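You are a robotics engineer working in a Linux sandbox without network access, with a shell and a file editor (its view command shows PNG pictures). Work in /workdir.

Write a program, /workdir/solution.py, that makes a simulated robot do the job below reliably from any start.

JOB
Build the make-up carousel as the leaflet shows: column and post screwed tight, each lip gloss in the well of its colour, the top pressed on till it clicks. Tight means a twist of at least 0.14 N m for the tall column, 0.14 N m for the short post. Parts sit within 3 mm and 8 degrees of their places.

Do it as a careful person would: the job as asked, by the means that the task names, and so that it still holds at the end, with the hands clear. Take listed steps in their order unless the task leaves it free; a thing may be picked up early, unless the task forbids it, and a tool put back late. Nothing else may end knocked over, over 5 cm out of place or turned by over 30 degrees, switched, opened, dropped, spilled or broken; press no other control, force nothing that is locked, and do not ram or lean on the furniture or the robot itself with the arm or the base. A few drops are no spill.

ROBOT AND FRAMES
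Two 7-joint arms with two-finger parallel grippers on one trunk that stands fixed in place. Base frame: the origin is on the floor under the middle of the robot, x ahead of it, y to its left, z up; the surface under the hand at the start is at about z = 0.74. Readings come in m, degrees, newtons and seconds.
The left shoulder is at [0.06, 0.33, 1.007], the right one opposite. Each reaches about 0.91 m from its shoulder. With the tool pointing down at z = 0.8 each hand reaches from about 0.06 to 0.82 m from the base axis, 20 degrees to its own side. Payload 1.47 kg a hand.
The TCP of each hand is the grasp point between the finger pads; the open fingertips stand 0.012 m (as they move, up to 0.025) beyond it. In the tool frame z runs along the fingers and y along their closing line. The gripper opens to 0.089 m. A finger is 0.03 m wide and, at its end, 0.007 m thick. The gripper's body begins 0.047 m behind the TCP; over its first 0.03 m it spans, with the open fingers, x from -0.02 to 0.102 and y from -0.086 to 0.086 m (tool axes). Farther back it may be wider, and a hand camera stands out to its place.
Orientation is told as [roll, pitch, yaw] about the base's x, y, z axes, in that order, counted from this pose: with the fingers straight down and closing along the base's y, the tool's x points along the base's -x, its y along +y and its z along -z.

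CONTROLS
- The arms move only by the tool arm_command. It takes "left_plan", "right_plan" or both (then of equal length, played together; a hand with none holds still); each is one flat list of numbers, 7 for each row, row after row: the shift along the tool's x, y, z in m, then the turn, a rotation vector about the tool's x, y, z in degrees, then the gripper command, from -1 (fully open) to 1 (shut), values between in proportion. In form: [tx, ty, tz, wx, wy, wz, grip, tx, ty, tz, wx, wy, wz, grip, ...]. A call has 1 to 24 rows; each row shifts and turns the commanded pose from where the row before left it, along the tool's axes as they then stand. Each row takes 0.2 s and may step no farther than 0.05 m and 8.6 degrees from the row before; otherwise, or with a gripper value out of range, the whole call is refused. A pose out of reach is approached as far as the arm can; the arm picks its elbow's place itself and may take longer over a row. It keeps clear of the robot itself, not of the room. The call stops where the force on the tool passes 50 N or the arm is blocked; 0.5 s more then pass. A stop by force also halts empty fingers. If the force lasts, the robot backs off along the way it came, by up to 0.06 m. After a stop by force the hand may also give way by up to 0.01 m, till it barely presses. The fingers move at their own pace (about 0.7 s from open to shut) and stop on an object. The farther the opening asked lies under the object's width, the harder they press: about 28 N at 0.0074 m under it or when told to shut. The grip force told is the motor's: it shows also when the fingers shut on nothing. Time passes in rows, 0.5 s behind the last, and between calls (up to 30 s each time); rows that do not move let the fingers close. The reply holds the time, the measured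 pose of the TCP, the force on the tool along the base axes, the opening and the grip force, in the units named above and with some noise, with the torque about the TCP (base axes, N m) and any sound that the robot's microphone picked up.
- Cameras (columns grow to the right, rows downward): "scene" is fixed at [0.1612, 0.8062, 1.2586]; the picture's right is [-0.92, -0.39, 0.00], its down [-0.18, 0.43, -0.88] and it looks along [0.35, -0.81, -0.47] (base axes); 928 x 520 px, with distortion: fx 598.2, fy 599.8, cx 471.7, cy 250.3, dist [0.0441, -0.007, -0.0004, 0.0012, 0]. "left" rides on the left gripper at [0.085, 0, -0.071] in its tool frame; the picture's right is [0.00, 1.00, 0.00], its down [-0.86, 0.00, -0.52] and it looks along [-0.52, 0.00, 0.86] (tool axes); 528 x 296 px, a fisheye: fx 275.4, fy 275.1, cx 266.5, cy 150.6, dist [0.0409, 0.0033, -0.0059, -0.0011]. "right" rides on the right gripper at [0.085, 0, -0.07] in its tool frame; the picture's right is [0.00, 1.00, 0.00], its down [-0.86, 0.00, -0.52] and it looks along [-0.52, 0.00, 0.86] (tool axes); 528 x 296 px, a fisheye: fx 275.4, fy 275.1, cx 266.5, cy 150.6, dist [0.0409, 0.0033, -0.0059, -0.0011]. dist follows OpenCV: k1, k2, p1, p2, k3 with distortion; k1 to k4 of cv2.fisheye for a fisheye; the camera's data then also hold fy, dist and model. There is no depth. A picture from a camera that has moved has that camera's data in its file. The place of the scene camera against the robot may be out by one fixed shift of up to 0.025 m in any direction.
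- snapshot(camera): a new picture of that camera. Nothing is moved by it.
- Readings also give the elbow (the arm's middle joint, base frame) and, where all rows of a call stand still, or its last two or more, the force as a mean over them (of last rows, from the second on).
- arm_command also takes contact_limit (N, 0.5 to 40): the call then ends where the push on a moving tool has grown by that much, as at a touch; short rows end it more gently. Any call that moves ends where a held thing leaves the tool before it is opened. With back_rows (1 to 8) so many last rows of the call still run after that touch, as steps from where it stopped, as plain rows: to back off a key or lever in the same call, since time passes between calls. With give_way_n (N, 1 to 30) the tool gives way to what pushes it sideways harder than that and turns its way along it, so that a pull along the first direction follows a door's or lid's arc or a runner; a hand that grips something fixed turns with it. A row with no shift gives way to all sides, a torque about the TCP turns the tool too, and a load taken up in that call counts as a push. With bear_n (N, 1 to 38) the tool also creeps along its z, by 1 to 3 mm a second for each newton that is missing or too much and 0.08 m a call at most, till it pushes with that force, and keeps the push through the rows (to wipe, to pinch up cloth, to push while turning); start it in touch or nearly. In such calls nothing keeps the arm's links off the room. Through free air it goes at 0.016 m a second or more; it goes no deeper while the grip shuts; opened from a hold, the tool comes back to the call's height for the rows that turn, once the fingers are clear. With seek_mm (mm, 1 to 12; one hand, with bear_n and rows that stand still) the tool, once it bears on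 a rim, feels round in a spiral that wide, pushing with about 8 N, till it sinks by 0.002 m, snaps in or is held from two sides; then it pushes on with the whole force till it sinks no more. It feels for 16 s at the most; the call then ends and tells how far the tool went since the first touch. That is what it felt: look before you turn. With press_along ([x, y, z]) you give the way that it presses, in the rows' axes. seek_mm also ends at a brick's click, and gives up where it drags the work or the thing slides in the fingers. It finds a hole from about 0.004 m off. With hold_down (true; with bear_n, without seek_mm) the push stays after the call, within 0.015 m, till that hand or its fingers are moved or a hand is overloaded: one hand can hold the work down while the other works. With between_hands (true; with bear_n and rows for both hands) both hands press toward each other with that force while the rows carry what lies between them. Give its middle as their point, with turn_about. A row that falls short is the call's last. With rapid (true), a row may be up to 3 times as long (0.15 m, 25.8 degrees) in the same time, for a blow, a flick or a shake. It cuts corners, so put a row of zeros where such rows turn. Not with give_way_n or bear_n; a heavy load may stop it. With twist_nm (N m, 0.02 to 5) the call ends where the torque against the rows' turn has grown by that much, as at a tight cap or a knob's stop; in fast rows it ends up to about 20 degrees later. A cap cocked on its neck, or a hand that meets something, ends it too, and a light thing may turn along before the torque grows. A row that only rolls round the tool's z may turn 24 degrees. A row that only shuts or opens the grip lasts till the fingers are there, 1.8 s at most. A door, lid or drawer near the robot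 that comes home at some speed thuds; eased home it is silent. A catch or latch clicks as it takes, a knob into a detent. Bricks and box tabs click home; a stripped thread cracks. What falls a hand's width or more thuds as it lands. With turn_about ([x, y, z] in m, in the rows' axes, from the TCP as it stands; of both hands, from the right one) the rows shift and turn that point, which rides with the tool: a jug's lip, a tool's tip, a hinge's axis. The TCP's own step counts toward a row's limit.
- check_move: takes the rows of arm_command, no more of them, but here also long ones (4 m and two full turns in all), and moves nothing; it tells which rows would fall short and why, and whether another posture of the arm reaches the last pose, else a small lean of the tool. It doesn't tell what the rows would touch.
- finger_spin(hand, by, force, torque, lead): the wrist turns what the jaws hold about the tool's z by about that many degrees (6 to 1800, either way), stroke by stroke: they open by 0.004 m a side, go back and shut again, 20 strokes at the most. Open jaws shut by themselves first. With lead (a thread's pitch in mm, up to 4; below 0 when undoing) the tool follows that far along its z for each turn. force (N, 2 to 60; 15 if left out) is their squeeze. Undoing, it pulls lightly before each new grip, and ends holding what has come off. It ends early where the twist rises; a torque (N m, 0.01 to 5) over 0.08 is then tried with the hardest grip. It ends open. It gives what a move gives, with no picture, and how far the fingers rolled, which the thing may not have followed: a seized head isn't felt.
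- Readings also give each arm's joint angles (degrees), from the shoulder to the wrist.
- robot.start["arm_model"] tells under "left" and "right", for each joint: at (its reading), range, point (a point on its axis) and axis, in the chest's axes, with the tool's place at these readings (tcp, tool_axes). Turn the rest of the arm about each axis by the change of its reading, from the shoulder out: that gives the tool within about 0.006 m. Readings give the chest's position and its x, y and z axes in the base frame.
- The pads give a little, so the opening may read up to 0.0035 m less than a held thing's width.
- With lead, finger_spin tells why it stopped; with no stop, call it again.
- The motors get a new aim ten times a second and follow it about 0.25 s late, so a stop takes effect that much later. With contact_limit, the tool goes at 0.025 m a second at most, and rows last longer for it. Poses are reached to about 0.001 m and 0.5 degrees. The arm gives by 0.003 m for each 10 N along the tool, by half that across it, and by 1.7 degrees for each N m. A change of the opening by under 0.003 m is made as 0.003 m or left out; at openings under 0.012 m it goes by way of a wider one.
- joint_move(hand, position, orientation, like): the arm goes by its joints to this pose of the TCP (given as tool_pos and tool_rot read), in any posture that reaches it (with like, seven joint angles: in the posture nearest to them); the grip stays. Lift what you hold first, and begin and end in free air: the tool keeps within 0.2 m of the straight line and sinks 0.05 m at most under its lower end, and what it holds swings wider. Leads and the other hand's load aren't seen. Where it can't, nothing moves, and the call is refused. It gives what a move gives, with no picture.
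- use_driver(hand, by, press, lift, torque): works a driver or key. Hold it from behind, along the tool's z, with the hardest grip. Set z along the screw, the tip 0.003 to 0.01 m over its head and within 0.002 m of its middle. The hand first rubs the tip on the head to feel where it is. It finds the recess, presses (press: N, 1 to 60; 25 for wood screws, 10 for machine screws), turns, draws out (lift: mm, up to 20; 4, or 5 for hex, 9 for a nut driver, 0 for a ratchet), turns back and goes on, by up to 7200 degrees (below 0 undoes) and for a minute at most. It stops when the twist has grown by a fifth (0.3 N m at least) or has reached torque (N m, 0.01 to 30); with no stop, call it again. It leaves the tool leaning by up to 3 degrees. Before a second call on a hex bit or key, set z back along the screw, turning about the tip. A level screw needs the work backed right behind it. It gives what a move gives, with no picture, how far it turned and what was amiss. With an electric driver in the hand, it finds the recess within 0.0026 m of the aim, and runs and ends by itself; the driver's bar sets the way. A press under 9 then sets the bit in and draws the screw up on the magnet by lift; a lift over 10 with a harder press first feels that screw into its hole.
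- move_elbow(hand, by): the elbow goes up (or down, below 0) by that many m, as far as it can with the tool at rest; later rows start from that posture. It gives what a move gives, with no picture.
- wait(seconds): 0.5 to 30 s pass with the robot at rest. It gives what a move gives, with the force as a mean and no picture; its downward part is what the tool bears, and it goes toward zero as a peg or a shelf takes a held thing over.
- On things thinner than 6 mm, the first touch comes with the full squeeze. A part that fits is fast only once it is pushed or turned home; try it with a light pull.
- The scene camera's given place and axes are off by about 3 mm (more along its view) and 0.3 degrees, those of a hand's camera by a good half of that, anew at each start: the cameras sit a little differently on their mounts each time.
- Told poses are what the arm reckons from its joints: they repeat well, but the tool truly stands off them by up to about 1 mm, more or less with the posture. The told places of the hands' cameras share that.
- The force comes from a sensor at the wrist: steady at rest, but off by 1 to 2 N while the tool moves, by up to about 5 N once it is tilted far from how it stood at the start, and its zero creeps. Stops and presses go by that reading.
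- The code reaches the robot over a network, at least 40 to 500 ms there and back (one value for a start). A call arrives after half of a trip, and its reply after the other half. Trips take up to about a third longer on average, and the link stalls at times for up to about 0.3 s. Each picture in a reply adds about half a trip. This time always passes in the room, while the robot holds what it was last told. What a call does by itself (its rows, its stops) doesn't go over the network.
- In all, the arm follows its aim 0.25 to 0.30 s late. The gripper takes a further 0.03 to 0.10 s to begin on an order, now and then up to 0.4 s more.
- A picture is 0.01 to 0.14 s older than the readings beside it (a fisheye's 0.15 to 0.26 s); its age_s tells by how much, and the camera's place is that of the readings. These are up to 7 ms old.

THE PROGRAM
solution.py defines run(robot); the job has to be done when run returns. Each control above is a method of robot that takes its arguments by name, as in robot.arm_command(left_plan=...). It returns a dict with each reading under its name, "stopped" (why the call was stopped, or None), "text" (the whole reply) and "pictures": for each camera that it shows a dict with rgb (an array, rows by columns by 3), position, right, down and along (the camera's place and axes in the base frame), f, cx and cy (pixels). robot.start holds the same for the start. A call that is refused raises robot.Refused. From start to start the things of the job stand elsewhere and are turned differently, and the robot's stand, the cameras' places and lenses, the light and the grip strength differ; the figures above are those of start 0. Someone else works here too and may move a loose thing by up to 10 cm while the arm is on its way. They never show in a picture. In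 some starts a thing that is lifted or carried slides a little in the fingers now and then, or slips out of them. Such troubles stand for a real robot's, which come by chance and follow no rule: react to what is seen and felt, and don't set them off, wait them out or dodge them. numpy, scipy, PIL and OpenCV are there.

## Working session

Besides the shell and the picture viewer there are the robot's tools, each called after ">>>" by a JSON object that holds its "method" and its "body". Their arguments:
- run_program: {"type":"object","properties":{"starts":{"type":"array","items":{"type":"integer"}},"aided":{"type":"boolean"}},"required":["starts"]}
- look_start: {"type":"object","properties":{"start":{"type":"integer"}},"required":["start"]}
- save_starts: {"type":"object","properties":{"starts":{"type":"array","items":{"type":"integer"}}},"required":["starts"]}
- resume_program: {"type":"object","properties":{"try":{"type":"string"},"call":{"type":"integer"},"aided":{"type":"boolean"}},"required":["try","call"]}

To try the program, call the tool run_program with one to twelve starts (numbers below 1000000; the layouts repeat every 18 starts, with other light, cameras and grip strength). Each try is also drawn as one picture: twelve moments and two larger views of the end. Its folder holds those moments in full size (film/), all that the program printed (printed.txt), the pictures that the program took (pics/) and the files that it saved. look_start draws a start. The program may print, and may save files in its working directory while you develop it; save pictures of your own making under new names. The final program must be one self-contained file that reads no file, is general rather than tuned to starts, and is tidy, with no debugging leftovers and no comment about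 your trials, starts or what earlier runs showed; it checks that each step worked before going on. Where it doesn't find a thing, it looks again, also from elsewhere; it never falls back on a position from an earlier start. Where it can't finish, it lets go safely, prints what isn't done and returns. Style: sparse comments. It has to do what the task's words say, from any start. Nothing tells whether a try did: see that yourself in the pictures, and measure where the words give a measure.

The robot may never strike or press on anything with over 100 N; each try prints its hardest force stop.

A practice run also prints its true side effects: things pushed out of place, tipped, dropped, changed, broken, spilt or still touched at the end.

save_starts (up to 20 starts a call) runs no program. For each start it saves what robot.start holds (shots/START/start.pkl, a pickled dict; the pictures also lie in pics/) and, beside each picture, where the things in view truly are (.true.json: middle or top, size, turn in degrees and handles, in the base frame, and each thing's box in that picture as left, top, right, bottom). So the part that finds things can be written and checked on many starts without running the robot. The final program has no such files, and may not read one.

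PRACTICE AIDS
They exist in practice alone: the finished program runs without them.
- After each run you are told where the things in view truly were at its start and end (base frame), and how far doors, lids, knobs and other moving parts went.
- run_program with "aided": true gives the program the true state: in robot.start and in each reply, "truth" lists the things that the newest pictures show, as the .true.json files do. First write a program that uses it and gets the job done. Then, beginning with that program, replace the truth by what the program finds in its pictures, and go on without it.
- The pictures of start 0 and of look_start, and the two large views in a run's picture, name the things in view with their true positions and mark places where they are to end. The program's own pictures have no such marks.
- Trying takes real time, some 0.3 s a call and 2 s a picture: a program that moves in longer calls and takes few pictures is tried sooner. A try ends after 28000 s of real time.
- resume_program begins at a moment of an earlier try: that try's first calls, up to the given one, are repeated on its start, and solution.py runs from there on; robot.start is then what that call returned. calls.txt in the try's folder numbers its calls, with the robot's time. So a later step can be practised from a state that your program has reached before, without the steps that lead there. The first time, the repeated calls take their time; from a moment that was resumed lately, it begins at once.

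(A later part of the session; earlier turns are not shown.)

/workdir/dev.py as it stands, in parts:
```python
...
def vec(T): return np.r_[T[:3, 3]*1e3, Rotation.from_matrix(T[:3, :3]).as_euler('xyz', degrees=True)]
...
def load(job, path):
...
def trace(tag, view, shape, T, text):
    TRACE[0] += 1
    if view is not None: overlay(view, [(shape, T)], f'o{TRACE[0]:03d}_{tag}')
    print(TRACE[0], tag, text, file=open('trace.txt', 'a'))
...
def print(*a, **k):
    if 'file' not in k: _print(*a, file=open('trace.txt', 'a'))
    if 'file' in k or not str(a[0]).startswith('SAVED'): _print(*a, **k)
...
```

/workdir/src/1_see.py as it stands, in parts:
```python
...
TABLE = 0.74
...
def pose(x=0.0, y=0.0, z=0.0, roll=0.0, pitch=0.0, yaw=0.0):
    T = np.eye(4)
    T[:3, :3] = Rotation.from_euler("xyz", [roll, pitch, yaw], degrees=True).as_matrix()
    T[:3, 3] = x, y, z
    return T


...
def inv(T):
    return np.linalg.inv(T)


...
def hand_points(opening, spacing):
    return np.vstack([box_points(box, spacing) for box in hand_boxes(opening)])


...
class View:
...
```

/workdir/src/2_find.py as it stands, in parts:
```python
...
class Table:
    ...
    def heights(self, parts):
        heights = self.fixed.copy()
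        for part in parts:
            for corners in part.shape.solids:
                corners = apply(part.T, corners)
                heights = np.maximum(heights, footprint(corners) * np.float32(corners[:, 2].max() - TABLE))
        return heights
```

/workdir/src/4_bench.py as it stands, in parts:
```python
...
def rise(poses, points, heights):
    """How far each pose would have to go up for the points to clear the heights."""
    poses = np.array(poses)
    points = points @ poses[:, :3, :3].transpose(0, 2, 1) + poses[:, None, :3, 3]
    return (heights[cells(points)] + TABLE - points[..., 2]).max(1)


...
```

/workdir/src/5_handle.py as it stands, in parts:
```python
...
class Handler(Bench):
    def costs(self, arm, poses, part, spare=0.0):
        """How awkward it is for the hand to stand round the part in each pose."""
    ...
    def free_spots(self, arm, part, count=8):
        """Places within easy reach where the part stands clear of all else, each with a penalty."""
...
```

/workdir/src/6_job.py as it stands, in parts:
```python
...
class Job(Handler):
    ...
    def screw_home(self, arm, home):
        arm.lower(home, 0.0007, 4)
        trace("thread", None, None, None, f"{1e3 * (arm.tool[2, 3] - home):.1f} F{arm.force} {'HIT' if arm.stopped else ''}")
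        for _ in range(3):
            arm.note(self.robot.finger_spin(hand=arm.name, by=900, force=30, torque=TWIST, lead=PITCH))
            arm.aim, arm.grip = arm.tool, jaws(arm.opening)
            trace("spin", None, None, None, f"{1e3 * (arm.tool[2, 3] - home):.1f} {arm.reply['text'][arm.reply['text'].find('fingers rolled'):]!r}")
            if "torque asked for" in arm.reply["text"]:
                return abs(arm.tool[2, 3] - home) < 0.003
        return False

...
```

>>> {"method": "run_program", "body": {"starts": [2,3,5,6,7,8,9,10], "aided": true}}

```text
start 2: the program ran to its end; ended at 1129 s after 603 calls; force stops 0; side effects: none; picture: runs/028_start2/film.png
truly, at the start (base frame, m): carousel foot middle [0.556, -0.084, 0.773], turned -88.0 degrees; bearing ring middle [0.579, -0.253, 0.744], turned 134.0 degrees; bearing ring middle [0.389, -0.128, 0.744], turned 19.0 degrees; divider middle [0.428, 0.28, 0.768], turned -90.0 degrees; brush pot middle [0.74, -0.105, 0.763], turned 73.0 degrees; divider middle [0.461, 0.28, 0.768], turned -90.0 degrees; brush pot middle [0.396, -0.036, 0.763], turned 23.0 degrees; divider middle [0.5, 0.28, 0.768], turned -90.0 degrees; brush pot middle [0.711, 0.214, 0.763], turned -178.0 degrees; divider middle [0.536, 0.28, 0.768], turned -90.0 degrees; brush pot middle [0.603, 0.391, 0.763], turned 6.0 degrees; lip gloss middle [0.588, -0.428, 0.771], turned 133.0 degrees; lip gloss middle [0.635, 0.024, 0.771], turned 16.0 degrees; lip gloss middle [0.761, -0.231, 0.771], turned -118.0 degrees; lip gloss middle [0.682, -0.063, 0.771], turned 43.0 degrees; large deck middle [0.48, 0.12, 0.754], turned -80.0 degrees
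truly, at the end (base frame, m): carousel foot middle [0.523, -0.077, 0.773], turned -143.0 degrees; bearing ring middle [0.522, -0.077, 0.865], turned 171.0 degrees; divider middle [0.473, -0.116, 0.791], turned -144.0 degrees; brush pot middle [0.533, -0.015, 0.792], turned 5.0 degrees; divider middle [0.575, -0.037, 0.791], turned 36.0 degrees; brush pot middle [0.585, -0.087, 0.792], turned -91.0 degrees; divider middle [0.484, -0.027, 0.791], turned 126.0 degrees; brush pot middle [0.462, -0.067, 0.792], turned 142.0 degrees; divider middle [0.559, -0.13, 0.791], turned -54.0 degrees; brush pot middle [0.513, -0.138, 0.792], turned -46.0 degrees; lip gloss middle [0.54, -0.118, 0.904], turned 112.0 degrees; lip gloss middle [0.564, -0.06, 0.904], turned 22.0 degrees; lip gloss middle [0.507, -0.036, 0.904], turned -158.0 degrees; lip gloss middle [0.482, -0.093, 0.904], turned 112.0 degrees; large deck middle [0.523, -0.077, 0.779], turned -144.0 degrees; small deck middle [0.523, -0.077, 0.883], turned -68.0 degrees
BUILT

start 3: the program ran to its end; ended at 1104 s after 564 calls; force stops 0; side effects: none; picture: runs/028_start3/film.png
truly, at the start (base frame, m): carousel foot middle [0.61, 0.05, 0.773], turned -90.0 degrees; bearing ring middle [0.495, 0.047, 0.744], turned 176.0 degrees; bearing ring middle [0.761, 0.199, 0.744], turned -70.0 degrees; divider middle [0.478, 0.43, 0.768], turned -90.0 degrees; brush pot middle [0.503, 0.107, 0.763], turned 96.0 degrees; divider middle [0.511, 0.43, 0.768], turned -90.0 degrees; brush pot middle [0.731, 0.341, 0.763], turned -144.0 degrees; divider middle [0.55, 0.43, 0.768], turned -90.0 degrees; brush pot middle [0.743, 0.089, 0.763], turned 137.0 degrees; divider middle [0.586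, 0.43, 0.768], turned -90.0 degrees; brush pot middle [0.65, 0.433, 0.763], turned 160.0 degrees; lip gloss middle [0.691, 0.177, 0.771], turned 144.0 degrees; lip gloss middle [0.422, 0.047, 0.771], turned 25.0 degrees; lip gloss middle [0.788, 0.015, 0.771], turned 134.0 degrees; lip gloss middle [0.691, -0.081, 0.771], turned 26.0 degrees; large deck middle [0.526, 0.268, 0.754], turned -79.0 degrees
truly, at the end (base frame, m): carousel foot middle [0.468, -0.111, 0.773], turned -72.0 degrees; divider middle [0.42, -0.07, 0.791], turned 137.0 degrees; brush pot middle [0.465, -0.05, 0.792], turned 10.0 degrees; divider middle [0.514, -0.157, 0.791], turned 137.0 degrees; brush pot middle [0.47, -0.174, 0.792], turned -99.0 degrees; divider middle [0.511, -0.065, 0.791], turned 47.0 degrees; brush pot middle [0.53, -0.109, 0.792], turned -55.0 degrees; divider middle [0.425, -0.16, 0.791], turned -133.0 degrees; brush pot middle [0.406, -0.114, 0.792], turned 117.0 degrees; lip gloss middle [0.465, -0.068, 0.904], turned 95.0 degrees; lip gloss middle [0.425, -0.115, 0.904], turned 4.0 degrees; lip gloss middle [0.472, -0.156, 0.904], turned 94.0 degrees; lip gloss middle [0.512, -0.108, 0.904], turned -86.0 degrees; large deck middle [0.468, -0.112, 0.779], turned -133.0 degrees; small deck middle [0.468, -0.111, 0.883], turned 94.0 degrees; tall column middle [0.468, -0.111, 0.852], turned -67.0 degrees
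BUILT

start 5: the program ran to its end; ended at 1115 s after 511 calls; force stops 0; side effects: none; picture: runs/028_start5/film.png
truly, at the start (base frame, m): carousel foot middle [0.561, -0.16, 0.773], turned -93.0 degrees; bearing ring middle [0.661, -0.347, 0.744], turned 131.0 degrees; bearing ring middle [0.753, -0.319, 0.744], turned 146.0 degrees; divider middle [0.478, 0.23, 0.768], turned -90.0 degrees; brush pot middle [0.676, 0.031, 0.763], turned 42.0 degrees; divider middle [0.511, 0.23, 0.768], turned -90.0 degrees; brush pot middle [0.584, 0.367, 0.763], turned -1.0 degrees; divider middle [0.55, 0.23, 0.768], turned -90.0 degrees; brush pot middle [0.691, -0.071, 0.763], turned 156.0 degrees; divider middle [0.586, 0.23, 0.768], turned -90.0 degrees; brush pot middle [0.697, 0.201, 0.763], turned 66.0 degrees; lip gloss middle [0.767, -0.186, 0.771], turned 76.0 degrees; lip gloss middle [0.702, -0.516, 0.771], turned -104.0 degrees; lip gloss middle [0.71, -0.232, 0.771], turned 42.0 degrees; lip gloss middle [0.68, -0.407, 0.771], turned 100.0 degrees; large deck middle [0.535, 0.058, 0.754], turned -89.0 degrees
truly, at the end (base frame, m): carousel foot middle [0.47, -0.117, 0.773], turned -74.0 degrees; bearing ring middle [0.47, -0.118, 0.865], turned 169.0 degrees; divider middle [0.42, -0.078, 0.791], turned 140.0 degrees; brush pot middle [0.532, -0.112, 0.792], turned 33.0 degrees; divider middle [0.518, -0.161, 0.791], turned -40.0 degrees; brush pot middle [0.475, -0.18, 0.792], turned -28.0 degrees; divider middle [0.513, -0.07, 0.791], turned 50.0 degrees; brush pot middle [0.465, -0.056, 0.792], turned 131.0 degrees; divider middle [0.429, -0.169, 0.791], turned -130.0 degrees; brush pot middle [0.408, -0.122,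 0.792], turned -20.0 degrees; lip gloss middle [0.497, -0.083, 0.904], turned 142.0 degrees; lip gloss middle [0.436, -0.09, 0.904], turned -128.0 degrees; lip gloss middle [0.443, -0.152, 0.904], turned 52.0 degrees; lip gloss middle [0.505, -0.144, 0.904], turned 52.0 degrees; large deck middle [0.47, -0.118, 0.779], turned -130.0 degrees; small deck middle [0.47, -0.117, 0.883], turned 52.0 degrees
BUILT

start 6: the program ran to its end; ended at 1089 s after 497 calls; force stops 0; side effects: none; picture: runs/028_start6/film.png
truly, at the start (base frame, m): carousel foot middle [0.552, -0.011, 0.773], turned -90.0 degrees; bearing ring middle [0.651, -0.154, 0.744], turned -24.0 degrees; bearing ring middle [0.387, 0.031, 0.744], turned 54.0 degrees; divider middle [0.428, 0.38, 0.768], turned -90.0 degrees; brush pot middle [0.653, 0.484, 0.763], turned -12.0 degrees; divider middle [0.461, 0.38, 0.768], turned -90.0 degrees; brush pot middle [0.741, 0.371, 0.763], turned -126.0 degrees; divider middle [0.5, 0.38, 0.768], turned -90.0 degrees; brush pot middle [0.733, 0.006, 0.763], turned 162.0 degrees; divider middle [0.536, 0.38, 0.768], turned -90.0 degrees; brush pot middle [0.69, 0.184, 0.763], turned -42.0 degrees; lip gloss middle [0.555, -0.389, 0.771], turned 20.0 degrees; lip gloss middle [0.444, -0.021, 0.771], turned 97.0 degrees; lip gloss middle [0.441, -0.384, 0.771], turned -107.0 degrees; lip gloss middle [0.419, -0.066, 0.771], turned 93.0 degrees; large deck middle [0.49, 0.222, 0.754], turned 93.0 degrees
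truly, at the end (base frame, m): carousel foot middle [0.58, 0.001, 0.773], turned -128.0 degrees; divider middle [0.542, -0.052, 0.791], turned -128.0 degrees; brush pot middle [0.572, 0.062, 0.792], turned -50.0 degrees; divider middle [0.618, 0.053, 0.791], turned 52.0 degrees; brush pot middle [0.588, -0.061, 0.792], turned 151.0 degrees; divider middle [0.629, -0.04, 0.791], turned 142.0 degrees; brush pot middle [0.519, -0.007, 0.792], turned -130.0 degrees; divider middle [0.528, 0.038, 0.791], turned 142.0 degrees; brush pot middle [0.641, 0.008, 0.792], turned -65.0 degrees; lip gloss middle [0.562, 0.041, 0.904], turned 113.0 degrees; lip gloss middle [0.539, -0.017, 0.904], turned 113.0 degrees; lip gloss middle [0.597, -0.039, 0.904], turned -67.0 degrees; lip gloss middle [0.62, 0.018, 0.904], turned 23.0 degrees; large deck middle [0.58, 0.001, 0.779], turned 52.0 degrees; small deck middle [0.579, 0.001, 0.883], turned 113.0 degrees; tall column middle [0.58, 0.001, 0.852], turned -63.0 degrees
BUILT

start 7: the program ran to its end; ended at 1200 s after 629 calls; force stops 0; side effects: none; picture: runs/028_start7/film.png
truly, at the start (base frame, m): carousel foot middle [0.61, -0.1, 0.773], turned -90.0 degrees; bearing ring middle [0.681, 0.156, 0.744], turned -128.0 degrees; bearing ring middle [0.736, -0.128, 0.744], turned 102.0 degrees; divider middle [0.478, 0.28, 0.768], turned -90.0 degrees; brush pot middle [0.714, 0.062, 0.763], turned 109.0 degrees; divider middle [0.511, 0.28, 0.768], turned -90.0 degrees; brush pot middle [0.8, 0.161, 0.763], turned 156.0 degrees; divider middle [0.55, 0.28, 0.768], turned -90.0 degrees; brush pot middle [0.743, -0.013, 0.763], turned -59.0 degrees; divider middle [0.586, 0.28, 0.768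], turned -90.0 degrees; brush pot middle [0.482, 0.351, 0.763], turned -124.0 degrees; lip gloss middle [0.767, -0.33, 0.771], turned 98.0 degrees; lip gloss middle [0.735, -0.521, 0.771], turned -173.0 degrees; lip gloss middle [0.7, -0.54, 0.771], turned 97.0 degrees; lip gloss middle [0.667, -0.214, 0.771], turned -93.0 degrees; large deck middle [0.496, 0.112, 0.754], turned -154.0 degrees
truly, at the end (base frame, m): carousel foot middle [0.491, -0.087, 0.773], turned -60.0 degrees; bearing ring middle [0.492, -0.087, 0.865], turned -173.0 degrees; divider middle [0.506, -0.024, 0.791], turned 75.0 degrees; brush pot middle [0.461, -0.034, 0.792], turned 65.0 degrees; divider middle [0.555, -0.102, 0.791], turned -15.0 degrees; brush pot middle [0.438, -0.118, 0.792], turned -160.0 degrees; divider middle [0.431, -0.068, 0.791], turned 165.0 degrees; brush pot middle [0.523, -0.141, 0.792], turned 61.0 degrees; divider middle [0.473, -0.148, 0.791], turned -105.0 degrees; brush pot middle [0.545, -0.056, 0.792], turned -169.0 degrees; lip gloss middle [0.48, -0.129, 0.904], turned 165.0 degrees; lip gloss middle [0.533, -0.098, 0.904], turned -15.0 degrees; lip gloss middle [0.502, -0.044, 0.904], turned 165.0 degrees; lip gloss middle [0.448, -0.075, 0.904], turned -105.0 degrees; large deck middle [0.491, -0.087, 0.779], turned 165.0 degrees; small deck middle [0.491, -0.087, 0.883], turned -105.0 degrees
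Trying again: the divider didn't go home.
Trying again: the brown lip gloss didn't go home.
BUILT

start 8: the program ran to its end; ended at 600 s after 292 calls; force stops 0; side effects: ut car divider2 is still touched; picture: runs/028_start8/film.png
truly, at the start (base frame, m): carousel foot middle [0.546, -0.105, 0.773], turned -77.0 degrees; bearing ring middle [0.405, -0.081, 0.744], turned 84.0 degrees; bearing ring middle [0.704, -0.138, 0.744], turned -86.0 degrees; divider middle [0.428, 0.28, 0.768], turned -90.0 degrees; brush pot middle [0.701, -0.022, 0.763], turned -126.0 degrees; divider middle [0.461, 0.28, 0.768], turned -90.0 degrees; brush pot middle [0.701, -0.203, 0.763], turned -124.0 degrees; divider middle [0.5, 0.28, 0.768], turned -90.0 degrees; brush pot middle [0.433, 0.403, 0.763], turned 105.0 degrees; divider middle [0.536, 0.28, 0.768], turned -90.0 degrees; brush pot middle [0.374, 0.333, 0.763], turned 24.0 degrees; lip gloss middle [0.573, -0.468, 0.771], turned 111.0 degrees; lip gloss middle [0.719, -0.273, 0.771], turned 164.0 degrees; lip gloss middle [0.559, -0.541, 0.771], turned 160.0 degrees; lip gloss middle [0.393, -0.45, 0.771], turned -65.0 degrees; large deck middle [0.484, 0.11, 0.754], turned -83.0 degrees
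truly, at the end (base frame, m): carousel foot middle [0.504, -0.078, 0.773], turned -52.0 degrees; bearing ring middle [0.704, -0.138, 0.744], turned -86.0 degrees; divider middle [0.456, -0.121, 0.791], turned -140.0 degrees; brush pot middle [0.701, -0.022, 0.763], turned -126.0 degrees; divider middle [0.555, -0.038, 0.791], turned 40.0 degrees; brush pot middle [0.701, -0.203, 0.763], turned -124.0 degrees; divider middle [0.545, -0.127, 0.817], turned -49.0 degrees; brush pot middle [0.433, 0.403, 0.763], turned 105.0 degrees; divider middle [0.529, 0.135, 0.741], turned -111.0 degrees; brush pot middle [0.374, 0.333, 0.763], turned 24.0 degrees; lip gloss middle [0.573, -0.468, 0.771], turned 111.0 degrees; lip gloss middle [0.719, -0.273, 0.771], turned 164.0 degrees; lip gloss middle [0.559, -0.541, 0.771], turned 160.0 degrees; lip gloss middle [0.393, -0.45, 0.771], turned -65.0 degrees; large deck middle [0.504, -0.078, 0.779], turned -50.0 degrees; small deck middle [0.568, -0.306, 0.754], turned 20.0 degrees
Trying again: no grip on the ring.
Trying again: the ring isn't where it should be.
Trying again: the divider didn't go home.
Trying again: the divider didn't go home.

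start 9: the program ran to its end; ended at 721 s after 306 calls; force stops 0; side effects: ut car divider0 is still touched; picture: runs/028_start9/film.png
truly, at the start (base frame, m): carousel foot middle [0.56, -0.15, 0.773], turned -90.0 degrees; bearing ring middle [0.71, -0.227, 0.744], turned -127.0 degrees; bearing ring middle [0.404, -0.36, 0.744], turned -105.0 degrees; divider middle [0.428, 0.23, 0.768], turned -90.0 degrees; brush pot middle [0.415, -0.103, 0.763], turned 103.0 degrees; divider middle [0.461, 0.23, 0.768], turned -90.0 degrees; brush pot middle [0.694, -0.004, 0.763], turned -20.0 degrees; divider middle [0.5, 0.23, 0.768], turned -90.0 degrees; brush pot middle [0.698, 0.169, 0.763], turned 120.0 degrees; divider middle [0.536, 0.23, 0.768], turned -90.0 degrees; brush pot middle [0.641, 0.273, 0.763], turned -136.0 degrees; lip gloss middle [0.391, -0.45, 0.771], turned -105.0 degrees; lip gloss middle [0.727, -0.061, 0.771], turned 88.0 degrees; lip gloss middle [0.674, -0.479, 0.771], turned -67.0 degrees; lip gloss middle [0.529, -0.584, 0.771], turned -100.0 degrees; large deck middle [0.53, 0.049, 0.754], turned -88.0 degrees
truly, at the end (base frame, m): carousel foot middle [0.438, -0.131, 0.773], turned -60.0 degrees; bearing ring middle [0.71, -0.227, 0.744], turned -127.0 degrees; divider middle [0.405, -0.075, 0.822], turned 120.0 degrees; brush pot middle [0.398, 0.14, 0.763], turned 163.0 degrees; divider middle [0.469, -0.187, 0.791], turned 120.0 degrees; brush pot middle [0.694, -0.004, 0.763], turned -20.0 degrees; divider middle [0.493, -0.097, 0.791], turned -150.0 degrees; brush pot middle [0.698, 0.169, 0.763], turned 120.0 degrees; divider middle [0.384, -0.164, 0.791], turned 30.0 degrees; brush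 pot middle [0.641, 0.273, 0.763], turned -136.0 degrees; lip gloss middle [0.391, -0.45, 0.771], turned -105.0 degrees; lip gloss middle [0.727, -0.061, 0.771], turned 88.0 degrees; lip gloss middle [0.674, -0.479, 0.771], turned -67.0 degrees; lip gloss middle [0.529, -0.584, 0.771], turned -100.0 degrees; large deck middle [0.438, -0.131, 0.779], turned -60.0 degrees; small deck middle [0.557, -0.346, 0.754], turned -41.0 degrees
Trying again: no room for the hand with the post.
Trying again: the foot isn't where it should be.
Trying again: the divider didn't go home.
Trying again: the divider didn't go home.

start 10: the program ran to its end; ended at 521 s after 257 calls; force stops 0; side effects: none; picture: runs/028_start10/film.png
truly, at the start (base frame, m): carousel foot middle [0.56, -0.1, 0.773], turned -90.0 degrees; bearing ring middle [0.715, 0.061, 0.744], turned -89.0 degrees; bearing ring middle [0.439, -0.084, 0.744], turned -146.0 degrees; divider middle [0.428, 0.28, 0.768], turned -90.0 degrees; brush pot middle [0.675, -0.041, 0.763], turned 172.0 degrees; divider middle [0.461, 0.28, 0.768], turned -90.0 degrees; brush pot middle [0.786, 0.096, 0.763], turned -23.0 degrees; divider middle [0.5, 0.28, 0.768], turned -90.0 degrees; brush pot middle [0.364, 0.258, 0.763], turned -77.0 degrees; divider middle [0.536, 0.28, 0.768], turned -90.0 degrees; brush pot middle [0.684, 0.378, 0.763], turned -167.0 degrees; lip gloss middle [0.382, -0.274, 0.771], turned -84.0 degrees; lip gloss middle [0.383, -0.377, 0.771], turned -17.0 degrees; lip gloss middle [0.648, -0.35, 0.771], turned 160.0 degrees; lip gloss middle [0.387, -0.214, 0.771], turned 13.0 degrees; large deck middle [0.504, 0.117, 0.754], turned -87.0 degrees
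truly, at the end (base frame, m): carousel foot middle [0.505, -0.082, 0.773], turned -70.0 degrees; bearing ring middle [0.715, 0.061, 0.744], turned -89.0 degrees; divider middle [0.42, 0.226, 0.745], turned -48.0 degrees; brush pot middle [0.675, -0.041, 0.763], turned 172.0 degrees; divider middle [0.445, -0.105, 0.791], turned -160.0 degrees; brush pot middle [0.786, 0.096, 0.763], turned -23.0 degrees; divider middle [0.481, -0.023, 0.791], turned -70.0 degrees; brush pot middle [0.364, 0.258, 0.763], turned -77.0 degrees; divider middle [0.564, -0.059, 0.791], turned 20.0 degrees; brush pot middle [0.684, 0.378, 0.763], turned -167.0 degrees; lip gloss middle [0.382, -0.274, 0.771], turned -84.0 degrees; lip gloss middle [0.383, -0.377, 0.771], turned -17.0 degrees; lip gloss middle [0.648, -0.35, 0.771], turned 160.0 degrees; lip gloss middle [0.387, -0.214, 0.771], turned 13.0 degrees; large deck middle [0.505, -0.082, 0.779], turned -70.0 degrees; small deck middle [0.52, -0.3, 0.754], turned -40.0 degrees
Trying again: no grip on the ring.
Trying again: the ring isn't where it should be.
Trying again: the divider didn't go home.
Trying again: the divider isn't where it should be.
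```

```bash
cd /workdir; for s in 7 8 9 10; do echo "== $s"; grep -B9 -A4 "Trying again: the divider" runs/028_start$s/trace.txt | grep -v SAVED | sed 's/  */ /g;s/np.float64//g' | cut -c1-150; done; grep -c SLID runs/028_*/trace.txt
```

```text
== 7
77 sight divider 0.69 [-2.6 3.9 -0. -0. 3.1 -0.4]
78 gauge divider 0.73 0.27 [-0.2 0. 0. -0.1 0. 1.1] true [ 1.3 0.9 -0.3] 0.0027
79 gauge divider 0.75 0.28 [-0.7 0. 0.4 -0.1 -0.5 1.2] true [ 1.3 0.9 -0.3] 0.0027
80 took left 0.0027 [-0.4 -0.9 0.5] [479.7 271.3 799.2 176.7 0.3 -90.1]
81 gauge divider 1.00 0.37 [-1.1 -0.2 2.5 0.1 0.1 -0.4] true [ 1. 0.5 -0. ] 0.0027
82 SLID 
83 sight large deck 0.81 [ 0.1 0.3 -0. 0. 0. 0. ]
84 try 0.0 0.0 at[-1.5 0.1] z6.2 F[-0.2 -2.1 1.7] HIT
85 home -2.6 F[-0.7 -3.9 1.7] 
Trying again: the divider didn't go home.
86 gauge divider 1.00 0.00 [-1. -0.1 1.6 0. 0. -0.1] true [ 1.9 0.7 -3.1] 0.0027
87 gauge divider 0.86 0.02 [ 0.4 -0. -1.5 0. -0.4 -0.1] true [ 2.4 0.3 -3. ] 0.0027
88 down False [ 0.2 -0.3 -2.8 -0. 0. -0.2] [-0.3 -0.6 2.9] [ 550. 95. 740. 0. 0. -120.]
== 8
80 gauge divider 0.81 0.03 [-0.4 -0.1 0. 0. 0. -0.1] true [ 0.6 -0.4 -0. ] 0.0028
81 gauge divider 0.84 0.06 [-1.1 -0.1 1.2 0.1 -0. -0. ] true [ 0.6 -0.4 -0. ] 0.0028
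82 took left 0.0028 [-0.7 -0.1 0.4] [ 537. 289.8 799.5 -176.9 -0.3 90.3]
83 blocked stopped in row 8 (left hand): the held thing left the tool; the commanded pose is now the measured one [ 542.8 163.4 864.8 -178.4 1.4 48.8]
84 unwind left [-10.1 -6.2 0.9 101.9 0.3 84.2 -54.3]
85 gauge divider 0.12 0.12 [ 0.2 0.3 -0. -0.2 0.1 0.6] 0.0000
86 sight large deck 0.84 [ 0.4 -0.5 -0. -0. 0. -0.3]
87 try 0.0 0.0 at[0.6 0.4] z4.2 F[ 0.2 -0.3 0.5] 
88 home -2.6 F[ 0.3 -0.1 0.3] 
Trying again: the divider didn't go home.
89 gauge divider 0.03 0.03 [-0.1 0.1 -0. -0.1 -0. 0.3] 0.0000
90 gauge divider 0.00 0.00 [ 0. -0. -0. 0. 0. -0.] 0.0000
91 down False [-0.2 0.6 -4.2 0.2 -0.1 0. ] [ 0.2 -0.3 0.5] [587.5 97.5 740. 0. 0. -60. ]
--
94 gauge divider 0.97 0.04 [-1.5 0.2 1.4 -0.2 -0.4 0.3] true [0.1 1. 0.1] 0.0028
95 took left 0.0028 [-2.4 -0.5 1.3] [501.5 270.1 797.7 177. 0. -90.2]
96 gauge divider 1.00 0.06 [ 2. -0. 2.7 0. 2.2 0. ] true [0.9 0. 4.1] 0.0028
97 sight large deck 0.79 [-0.2 0. 0. -0. -0. -0.1]
98 try 0.0 0.0 at[-1.6 0.3] z10.1 F[-0.1 0.1 0.5] HIT
99 try 0.0 0.0 at[-0. -0.1] z7.9 F[-4.1 5.1 2.3] 
100 try 1.3 0.0 at[ 2. -0.1] z8.4 F[-3.5 3.7 2. ] 
101 try 0.7 1.1 at[0.3 1.1] z5.8 F[ 0.5 -0.6 1.1] 
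102 home 5.4 F[-0.1 -0.3 1.3] HIT
Trying again: the divider didn't go home.
== 9
93 gauge divider 0.80 0.05 [ 0.3 0.2 0. -0.1 0. 0.4] true [1. 0.5 0.1] 0.0029
94 gauge divider 0.82 0.08 [-1.8 0.2 1.3 -0.1 -0.9 0.5] true [1. 0.5 0.1] 0.0029
95 took right 0.0029 [-1.6 -0.4 1.3] [428.9 220.9 799.1 177.2 0.1 -90.2]
96 gauge divider 0.97 0.06 [ 1.1 -0.1 3.4 0. 1.7 -0.2] true [ 1.2 -0.6 2.3] 0.0029
97 sight large deck 0.71 [ 0.7 0.8 -0. 0. -0. 0.1]
98 try 0.0 0.0 at[-0.5 0.5] z10.4 F[ 0.6 -2.4 2.1] HIT
99 try 0.0 0.0 at[-0.8 0.2] z9.7 F[-0.9 -0.5 1.2] HIT
100 try 1.3 0.0 at[2.1 0.5] z5.7 F[ 1.2 -3.5 2. ] 
101 home 3.9 F[ 0.9 -2.2 1.5] HIT
Trying again: the divider didn't go home.
102 gauge divider 1.00 0.53 [ 1.1 -0.2 3.2 0.1 1.6 -0.6] true [ 0.2 -0.1 2.3] 0.0029
103 SLID 
104 gauge divider 0.79 -0.17 [-0.7 -0. 0.4 -0.1 -0.5 0.4] true [ 0.5 -0.7 -0.6] 0.0029
--
106 sight divider 0.79 [ 0.2 0.7 -0.2 0.3 0. -0.7]
107 gauge divider 0.93 0.10 [-1.5 -0. 0. 0. 0. 0.3] true [ 0.5 -0.9 -0.4] 0.0029
108 gauge divider 0.88 0.05 [-2.4 0. 1.2 0. -1. 0.1] true [ 0.5 -0.9 -0.4] 0.0029
109 took right 0.0029 [-0.6 -0.5 1.2] [435. 58. 792.1 179.9 -0.1 179.1]
110 gauge divider 0.96 0.24 [-1.1 -0.1 2.6 0. 0. -0.3] true [ 0. 0.1 -0.7] 0.0029
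111 SLID 
112 sight large deck 0.71 [-1.9 2.8 0. 0. -0. 0.3]
113 try 0.0 0.0 at[-0.2 -0. ] z4.3 F[-0.4 -0.7 1.1] 
114 home -2.6 F[-0.4 -0.5 1.9] 
Trying again: the divider didn't go home.
== 10
56 gauge divider 0.81 -0.01 [-0.6 0. 0. -0. 0. -0.1] true [ 0.6 -0.1 -0.4] 0.0032
57 gauge divider 0.86 0.04 [-1.4 0. 1.2 -0.1 -0.5 -0.1] true [ 0.6 -0.1 -0.4] 0.0032
58 took left 0.0032 [-2.5 -0.1 -0.2] [428.4 270.1 797.6 176.7 -0.4 -90.8]
59 blocked stopped in row 5 (left hand): the held thing left the tool; the commanded pose is now the measured one [ 433.2 158. 861.2 177.9 -0.5 -107.6
60 unwind left [ -8.9 -6. -0.2 101.7 0. 84.5 -54.3]
61 gauge divider 0.00 0.00 [ 0. 0. 0. -0. 0. -0.] 0.0000
62 sight large deck 0.92 [ -0.6 1. -0. -0. -0. -10.7]
63 try 0.0 0.0 at[ 0.5 -0.5] z4.5 F[-0.3 0.1 -0.2] 
64 home -3.5 F[-0.1 0.1 -0.3] 
Trying again: the divider didn't go home.
65 gauge divider 0.00 0.00 [-0.1 0. -0. -0. -0.1 0. ] 0.0000
66 gauge divider 0.00 0.00 [ 0. -0. 0. -0. 0. 0.] 0.0000
67 down False [-0.1 -0.3 -4.5 -0.2 0.1 0.1] [ 0.1 0.4 -0.3] [410. 85. 740. 0. 0. 0.]
--
88 gauge divider 0.94 0.19 [-0.8 -0.3 1.2 0.1 -0.9 -0.3] true [ 1. -0.3 0.1] 0.0029
89 took left 0.0029 [-0.1 0.2 -0.4] [ 500.8 289.2 797.2 -177.1 0.3 90.2]
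90 gauge divider 0.92 0.02 [-1.2 0.1 2. -0. -0.2 0.3] true [ 0.7 -0.5 -0.4] 0.0029
91 sight large deck 0.83 [-0.3 0.5 -0. 0. 0. -0.5]
92 try 0.0 0.0 at[ 0.5 -0.4] z4.8 F[ 0.2 0.1 -0.3] 
93 home -0.5 F[0.3 0. 2.7] 
94 sight divider 0.49 [-0.4 -3.1 -0. 1.4 -4. 0.1]
95 sight divider 0.00 [-12. 9.3 -0. -6. 0. 0.7]
Trying again: the divider isn't where it should be.
runs/028_start10/trace.txt:0
runs/028_start2/trace.txt:3
runs/028_start3/trace.txt:1
runs/028_start5/trace.txt:1
runs/028_start6/trace.txt:1
runs/028_start7/trace.txt:3
runs/028_start8/trace.txt:0
runs/028_start9/trace.txt:3
```

```bash
cd /workdir && for s in 8 10; do grep -B5 -A1 "left the tool" runs/028_start$s/log.txt | cut -c1-330; done; python3 - <<'E'
import re,glob
for f in sorted(glob.glob('runs/028_*/trace.txt')):
    prev=None;out=[]
    L=open(f).read().split('\n')
    for i,l in enumerate(L):
        m=re.match(r'(\d+) gauge (.*?) (\d\.\d\d) (-?\d\.\d\d) \[(.*?)\] (true \[(.*?)\])?',l)
        if not m: continue
        t=[float(x) for x in m[7].split()] if m[7] else None
        slid='SLID' in L[i+1]
        if slid or (t and max(abs(t[0]),abs(t[2]))>2.2): out.append(re.sub(' +',' ',l)[:-7].replace('gauge ','')+(' SLID' if slid else ''))
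    print(f[5:16]);print('\n'.join('   '+o for o in out))
E
```

```text
229 arm_command {'left_plan': 7, 'contact_limit': 5} 500.7 [0.5378, 0.2892, 0.7999] [-3.0, 0.2, -89.7] [0.6, -0.1, 0.4] [0.02, 0.06, -0.01] 0.0157 [25.5, 19.6, -21.1, 122.8, 10.4, 42.4, 87.6]
230 arm_command {'left_plan': 1} 501.8 [0.5371, 0.2896, 0.7994] [-3.1, 0.2, -89.7] [-0.7, -0.1, 0.4] [0.03, 0.06, -0.04] 0.0028 [25.4, 19.6, -21.1, 122.8, 10.4, 42.4, 87.6]
231 snapshot {'camera': 'left'}
232 arm_command {'left_plan': 5} 503.8 [0.5388, 0.2895, 0.8197] [-3.2, 0.2, -89.8] [0.2, -0.2, 0.3] [0.03, 0.0, -0.02] 0.0028 [25.8, 17.4, -21.7, 121.8, 9.0, 45.5, 88.5]
233 arm_command {'left_plan': 1} 504.7 [0.5386, 0.2894, 0.8306] [-3.2, 0.2, -89.8] [0.3, -0.2, 0.1] [0.03, 0.02, -0.02] 0.0028 [26.0, 16.1, -22.0, 121.4, 8.3, 47.1, 89.0]
234 arm_command {'left_plan': 13} 507.1 [0.5428, 0.1634, 0.8648] [-1.6, -1.4, -131.2] [0.1, 0.0, 0.3] [-0.01, -0.01, -0.02] 0.0 [30.1, 16.3, -12.1, 114.0, 5.2, 52.2, 63.9] stopped in row 8 (left hand): the held thing left the tool; the commanded pose is now the measured one
235 arm_command {'left_plan': 2} 508.2 [0.5428, 0.1635, 0.8947] [-1.6, -1.5, -131.1] [0.3, -0.2, -0.1] [0.03, 0.02, -0.02] 0.0 [30.2, 13.8, -12.3, 111.9, 4.4, 56.7, 64.6]
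165 arm_command {'left_plan': 7, 'contact_limit': 5} 388.9 [0.4284, 0.2704, 0.7982] [3.0, 0.3, 89.1] [-0.1, 0.3, -0.3] [-0.04, 0.0, 0.0] 0.0156 [24.2, 2.1, -15.2, 146.0, 2.3, 35.0, -83.9]
166 arm_command {'left_plan': 1} 390.3 [0.4285, 0.27, 0.798] [3.2, 0.4, 89.2] [-2.5, -0.1, -0.2] [-0.08, 0.06, 0.07] 0.0032 [24.2, 2.3, -15.1, 145.7, 2.5, 35.2, -83.9]
167 snapshot {'camera': 'left'}
168 arm_command {'left_plan': 5} 392.1 [0.43, 0.27, 0.8179] [3.0, -0.1, 89.2] [-0.2, 0.4, -0.9] [-0.06, -0.01, 0.01] 0.0029 [24.1, -0.8, -15.1, 144.9, 0.2, 38.9, -81.9]
169 arm_command {'left_plan': 1} 392.9 [0.4298, 0.2701, 0.8292] [3.1, -0.1, 89.2] [-0.1, 0.2, -0.4] [-0.03, -0.01, -0.01] 0.0029 [24.0, -2.5, -15.0, 144.5, -0.5, 41.0, -81.4]
170 arm_command {'left_plan': 16} 394.4 [0.4332, 0.158, 0.8612] [2.1, 0.5, 72.4] [0.3, 0.5, -0.6] [-0.07, 0.04, 0.0] 0.0 [31.4, -0.8, -6.9, 136.3, 0.9, 46.5, -83.8] stopped in row 5 (left hand): the held thing left the tool; the commanded pose is now the measured one
171 arm_command {'left_plan': 2} 395.4 [0.4335, 0.1576, 0.8909] [2.0, 0.6, 72.4] [-0.1, 0.0, -0.9] [-0.01, 0.0, 0.0] 0.0 [31.2, -4.0, -6.7, 134.3, 0.5, 51.5, -83.4]
028_start10

028_start2/
   62 divider 0.97 0.17 [-1.5 -0.2 1.6 0.1 -0.7 -0.4] true [1.1 0.2 1.2] SLID
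   87 divider 0.94 0.50 [-0.5 0.4 1.5 -0.2 0.4 -1.8] true [1.5 1.2 0.1] SLID
   184 red lip gloss 0.65 0.17 [-0.4 0.1 2.8 -0.2 0.6 -0.4] true [ 0.2 -0.2 2.5] SLID
028_start3/
   72 divider 0.98 0.59 [-1.4 -0.2 1.2 0. -0.5 1.8] true [ 0.7 1.3 -0.2] SLID
028_start5/
   46 divider 0.87 0.19 [-1.5 -0.3 2.2 0.2 -0.1 -0.3] true [ 0.7 -0.1 -0.9] SLID
028_start6/
   109 pot 0.83 0.17 [ 0.9 0.2 -2.4 -0.1 -1.5 -0.1] true [-0.4 0.6 -0. ] SLID
028_start7/
   81 divider 1.00 0.37 [-1.1 -0.2 2.5 0.1 0.1 -0.4] true [ 1. 0.5 -0. ] SLID
   86 divider 1.00 0.00 [-1. -0.1 1.6 0. 0. -0.1] true [ 1.9 0.7 -3.1]
   87 divider 0.86 0.02 [ 0.4 -0. -1.5 0. -0.4 -0.1] true [ 2.4 0.3 -3. ]
   206 brown lip gloss 0.43 0.17 [ 1.1 0.2 3.1 -0.1 5. 0.1] true [-0.1 0.2 0.3] SLID
   211 brown lip gloss 0.58 0.41 [ 1.1 0.3 -0.8 -0.1 1.5 0.2] true [ 1.8 -0.4 -3.6]
   212 brown lip gloss 0.80 0.32 [-1.8 -0.2 -2.1 0. -4.1 -0.1] true [ 1.7 -0.3 -3.5] SLID
028_start8/
   96 divider 1.00 0.06 [ 2. -0. 2.7 0. 2.2 0. ] true [0.9 0. 4.1]
028_start9/
   86 divider 1.00 0.19 [ 1.2 0.1 3.5 -0.1 1.8 0.3] true [ 1.3 -1.2 2.5] SLID
   96 divider 0.97 0.06 [ 1.1 -0.1 3.4 0. 1.7 -0.2] true [ 1.2 -0.6 2.3]
   102 divider 1.00 0.53 [ 1.1 -0.2 3.2 0.1 1.6 -0.6] true [ 0.2 -0.1 2.3] SLID
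   110 divider 0.96 0.24 [-1.1 -0.1 2.6 0. 0. -0.3] true [ 0. 0.1 -0.7] SLID
```

```bash
cd /workdir
ls runs/028_start10/film runs/028_start10/pics | tail -32 | tr '\n' ' '; tail -22 runs/028_start10/trace.txt | cut -c1-170 | sed 's/  */ /g;s/np.float64//g' | head -0; grep -n "search\|Trying\|nopick\|nogrip" runs/028_start{8,9,10}/trace.txt | sed 's/  */ /g;s/np.float64//g' | cut -c1-220
```

```text
227_left.json 227_left.png 232_left.json 232_left.png 236_left.json 236_left.png 249_left.json 249_left.png 251_left.json 251_left.png 253_left.json 253_left.png 257_left.json 257_left.png 261_left.json 261_left.png 271_left.json 271_left.png 273_left.json 273_left.png 275_left.json 275_left.png 279_left.json 279_left.png 283_left.json 283_left.png 292_left.json 292_left.png 294_left.json 294_left.png 296_left.json 296_left.png runs/028_start8/trace.txt:6:6 nogrip 0.0000
runs/028_start8/trace.txt:7:7 nopick None [-0.1 -0.6 -0.3 -0. -0.2 0.1]
runs/028_start8/trace.txt:8:Trying again: no grip on the ring.
runs/028_start8/trace.txt:12:Trying again: the ring isn't where it should be.
runs/028_start8/trace.txt:14:10 search ring [(np.float32(1.0), array([ 395.4, -174.2, 740. , -0. , 0. , 0. ])), (np.float32(0.42), array([ 769.7, -110.6, 740. , 0. , 0. , 0. ]))]
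runs/028_start8/trace.txt:99:Trying again: the divider didn't go home.
runs/028_start8/trace.txt:115:Trying again: the divider didn't go home.
runs/028_start9/trace.txt:15:Trying again: no room for the hand with the post.
runs/028_start9/trace.txt:22:Trying again: the foot isn't where it should be.
runs/028_start9/trace.txt:24:20 search foot [((0.64), array([ 498.2, -123.7, 740. , 0. , 0. , 0. ]))]
runs/028_start9/trace.txt:113:Trying again: the divider didn't go home.
runs/028_start9/trace.txt:128:Trying again: the divider didn't go home.
runs/028_start10/trace.txt:12:12 nogrip 0.0000
runs/028_start10/trace.txt:13:13 nopick None [ 0. 0.7 -1.2 -0.1 -0.1 -0.2]
runs/028_start10/trace.txt:14:Trying again: no grip on the ring.
runs/028_start10/trace.txt:18:Trying again: the ring isn't where it should be.
runs/028_start10/trace.txt:20:16 search ring [(np.float32(1.0), array([390.6, 2.2, 740. , 0. , -0. , -0. ])), (np.float32(0.45), array([ 525.5, -414.4, 740. , 0. , 0. , 0. ]))]
runs/028_start10/trace.txt:73:Trying again: the divider didn't go home.
runs/028_start10/trace.txt:109:Trying again: the divider isn't where it should be.
```

View /workdir/runs/028_start10/film.png

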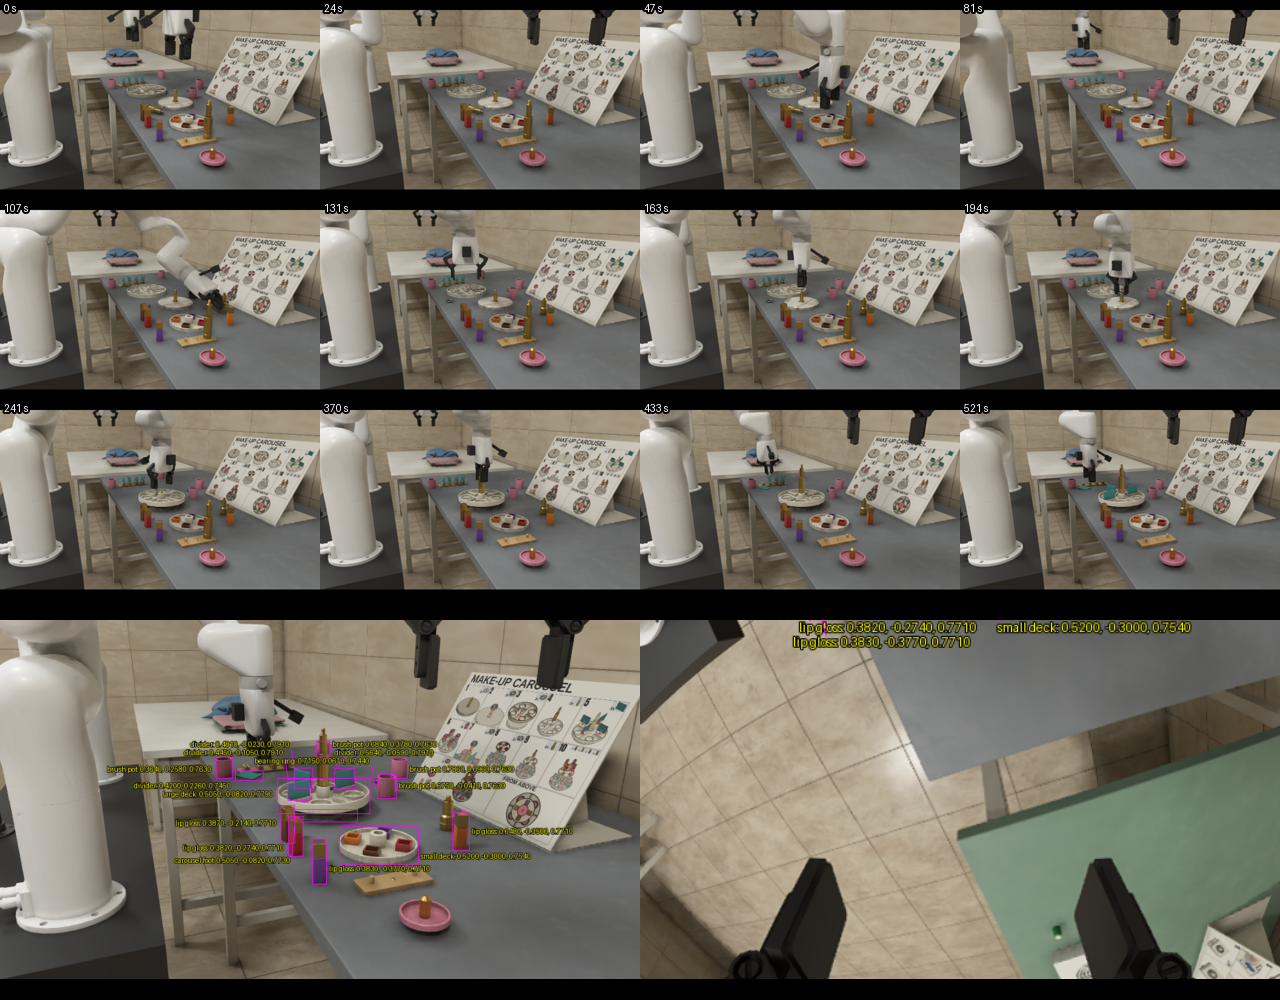

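```bash
cd /workdir && grep -h " thread \| spin " runs/028_start*/trace.txt | sed 's/  */ /g' | awk '{ $1=""; print }' | sed "s/fingers rolled//;s/degrees//g;s/the twist at the wrist rose to the torque asked for/TORQ/" | cut -c1-110 | head -24; python3 - <<'E'
import re,glob,collections,numpy as np
H=collections.defaultdict(list);TR=collections.defaultdict(list);CF=collections.defaultdict(list)
for f in sorted(glob.glob('runs/028_*/trace.txt')):
    kind=None;n=0;last=None
    for l in open(f):
        m=re.match(r'\d+ gauge (.*?) \d\.\d\d',l)
        if m: kind=m[1].replace('red ','').replace('orange ','').replace('brown ','').replace('purple ','');n=0
        if ' try ' in l: n+=1
        m=re.match(r'\d+ (home|thread|press) (\S+)',l)
        if m:
            if n: TR[kind].append(n); n=0
            if m[1]!='press' or 'snap' in l: H[kind].append(float(m[2]))
        m=re.match(r'\d+ sight (.*?) (\d\.\d\d) \[(.*?)\]',l)
        if m and last in('home','spin','press'): CF[kind].append((float(m[2]),np.hypot(*map(float,m[3].split()[:2]))))
        last=l.split()[1]
for k in H: print(k,'z',np.round(np.percentile(H[k],[0,25,50,75,100]),1),'tries',collections.Counter(TR[k]).most_common(),'confirm score min %.2f off max %.1f'%(min(c[0] for c in CF[k]),max(c[1] for c in CF[k])))
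E
sed -n 1,22p runs/028_start9/trace.txt | sed 's/  */ /g' | cut -c1-120
```

```text
 thread 4.6 F[-1.5 -0.1 0.1] HIT
 spin 2.1 ': 900.0\nstrokes: 6'
 spin 0.4 ': 529.0\nstrokes: 5\nstopped: TORQ'
 thread 4.5 F[-0.3 -0.5 -1.5] HIT
 spin 2.0 ': 900.0\nstrokes: 6'
 spin -0.2 ': 538.0\nstrokes: 5\nstopped: TORQ'
 thread 4.5 F[ 0.7 -1.1 -0.4] HIT
 spin 0.8 ': 900.0\nstrokes: 6'
 spin -0.7 ': 528.0\nstrokes: 5\nstopped: TORQ'
 thread 4.7 F[-2.9 0.3 1.2] HIT
 spin 2.8 ': 900.0\nstrokes: 6'
 spin 1.3 ': 515.0\nstrokes: 5\nstopped: TORQ'
 thread 5.1 F[-0.2 2. -0.3] HIT
 spin 1.5 ': 900.0\nstrokes: 6'
 spin -1.1 ': 520.0\nstrokes: 5\nstopped: TORQ'
 thread 4.9 F[-0.5 -0.8 -0.4] HIT
 spin 1.9 ': 900.0\nstrokes: 6'
 spin 0.9 ': 527.0\nstrokes: 6\nstopped: TORQ'
 thread 4.6 F[0.3 0.9 0.6] HIT
 spin 1.4 ': 900.0\nstrokes: 6'
 spin -0.9 ': 499.0\nstrokes: 5\nstopped: TORQ'
 thread 4.8 F[ 0.1 0.2 -1.2] HIT
 spin 2.2 ': 900.0\nstrokes: 6'
 spin 0.1 ': 523.0\nstrokes: 5\nstopped: TORQ'
1 cal right 0.83 [ 2.3 -0.3 1.4 0. 0.1 0.1]
2 cal left 0.88 [-0.2 1.1 1.3 -0. 0.1 0.1]
3 site [ 440. -132.5] 2.1
4 unwind right [ 1.9 -6. -10.1 101.6 -1.1 84.6 -53. ]
5 sight pot 0.95 [ 2.8 2.9 -0. 0. -0. 0. ]
6 gauge pot 0.66 0.04 [-0.8 0.1 0.2 -0.2 -0.2 0.2] true [-0.6 -0.2 0.2] 0.0400
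7 gauge pot 0.68 0.06 [-1.5 0. 0.6 -0.2 -0.7 0.2] true [-0.6 -0.2 0.2] 0.0400
8 took right 0.0400 [-0.3 -0.5 0.5] [ 414.9 -98.2 797. -179.9 0.1 105. ]
9 gauge pot 0.59 0.07 [ 1.4 0.3 -2.9 -0.1 -0.8 -0.1] true [ 0.6 -0.2 0. ] 0.0400
10 down True [ 0.6 0.4 0.2 -0.1 0. -0.1] [-0.2 -0.6 1. ] [397.5 140. 740. 0. 0. 60. ]
11 sight post 0.80 [ 2.4 4.5 -0. 0. -0. -0. ]
12 gauge post 0.67 0.05 [-0.3 -0. 0. 0. -0. 0. ] 0.0248
13 gauge post 0.72 0.11 [-1.8 -0. 0.9 0. -3.7 -0.1] 0.0248
14 took right 0.0248 [-0.5 -0.8 0.9] [ 439.7 -209.9 769.9 179.9 -44.9 -152.7]
Trying again: no room for the hand with the post.
SAVED trouble14 + 62
15 gauge post 0.78 0.05 [ 0. 0.2 0.5 -0.1 1.5 0.5] 0.0248
16 gauge post 0.72 0.03 [-0.3 -0. 0.4 0. 0.6 -0.2] 0.0248
17 down True [ 0.4 -0.4 0. -0.1 0.1 0.1] [ 0.1 -0.3 0.5] [ 411. -659.9 752.3 89.9 -0. 177.3]
18 site [ 440. -132.5] 0.1
19 sight foot 0.00 [ 9.9 -10.6 0. -0. -0. -0. ]
Trying again: the foot isn't where it should be.Traceback (most recent call last):
  File "<stdin>", line 15, in <module>
IndexError: list index out of range
```

```bash
cd /workdir && cat > off.py <<'E'
"""offline job from a saved state"""
import glob,json
exec(''.join(open(f).read() for f in sorted(glob.glob('/workdir/src/[1-9]_*.py')))+open('/workdir/dev.py').read())
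print=_print
def trace(*a): pass
class Fake:
    start=pickle.load(open('/workdir/shots/0/start.pkl','rb'))
    class Refused(Exception): pass
def offline(path):
    b=Job(Fake); load(b,path)
    for a in b.arms: a.tool=a.aim
    return b
def pics(run): return sorted(glob.glob(f'/workdir/runs/{run}/pics/*.png'),key=lambda f:int(f.split('/')[-1].split('_')[0]))[3:]
def view_of(b,f,opening=.0888):
    d=json.load(open(f[:-4]+'.json'));d['rgb']=cv2.imread(f)[:,:,::-1]
    return View(d,b.arms['right' in f.split('/')[-1]].eye,opening)
def hmap(b):
    H=b.table.heights(b.parts);im=cv2.applyColorMap(np.uint8(np.clip(np.sqrt(H/.25),0,1)*255),cv2.COLORMAP_TURBO);im[b.table.top==0]//=2;return im[::-1,::-1].copy()
E
cat > t4.py <<'E'
exec(open('off.py').read())
b=offline('028_start9/state_trouble14.pkl');arm=b.arms[1];part=arm.held
print(vec(arm.hold))
for xy,pen in b.free_spots(arm,part):
    poses=[pose(*xy,TABLE,yaw=y)@inv(arm.hold) for y in range(0,360,30)]
    print(xy*1e3,round(pen,2),b.costs(arm,poses,part),(rise(poses,hand_points(.036,.006),b.heights(.0025,part))*1e3).round(1)[:4])
E
python3 t4.py
```

```text
[   9.2    0.    33.8 -134.9    0.    90. ]
[ 435.  -582.5] 0.75 [inf inf inf inf inf inf inf inf inf inf inf inf] [ 2.5 58.3  0.2  0.2]
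[ 412.5 -627.5] 0.84 [inf inf inf inf inf inf inf inf inf inf inf inf] [41.1  0.2  0.2  0.2]
[ 457.5 -650. ] 0.88 [inf inf inf inf inf inf inf inf inf inf inf inf] [22.2  0.2  0.2  0.2]
[ 600.  -527.5] 0.9 [inf inf inf inf inf inf inf inf inf inf inf inf] [17.2 53.  56.6 53. ]
[ 415.  -677.5] 0.94 [inf inf inf inf inf inf inf inf inf inf inf inf] [0.2 0.2 0.2 0.2]
[ 495. -685.] 0.96 [inf inf inf inf inf inf inf inf inf inf inf inf] [8.5 0.2 0.2 0.2]
[ 452.5 -712.5] 1.01 [inf inf inf inf inf inf inf inf inf inf inf inf] [29.6  0.2  0.2  0.2]
[ 525. -725.] 1.05 [inf inf inf inf inf inf inf inf inf inf inf inf] [62.2 16.9  0.2  0.2]
```

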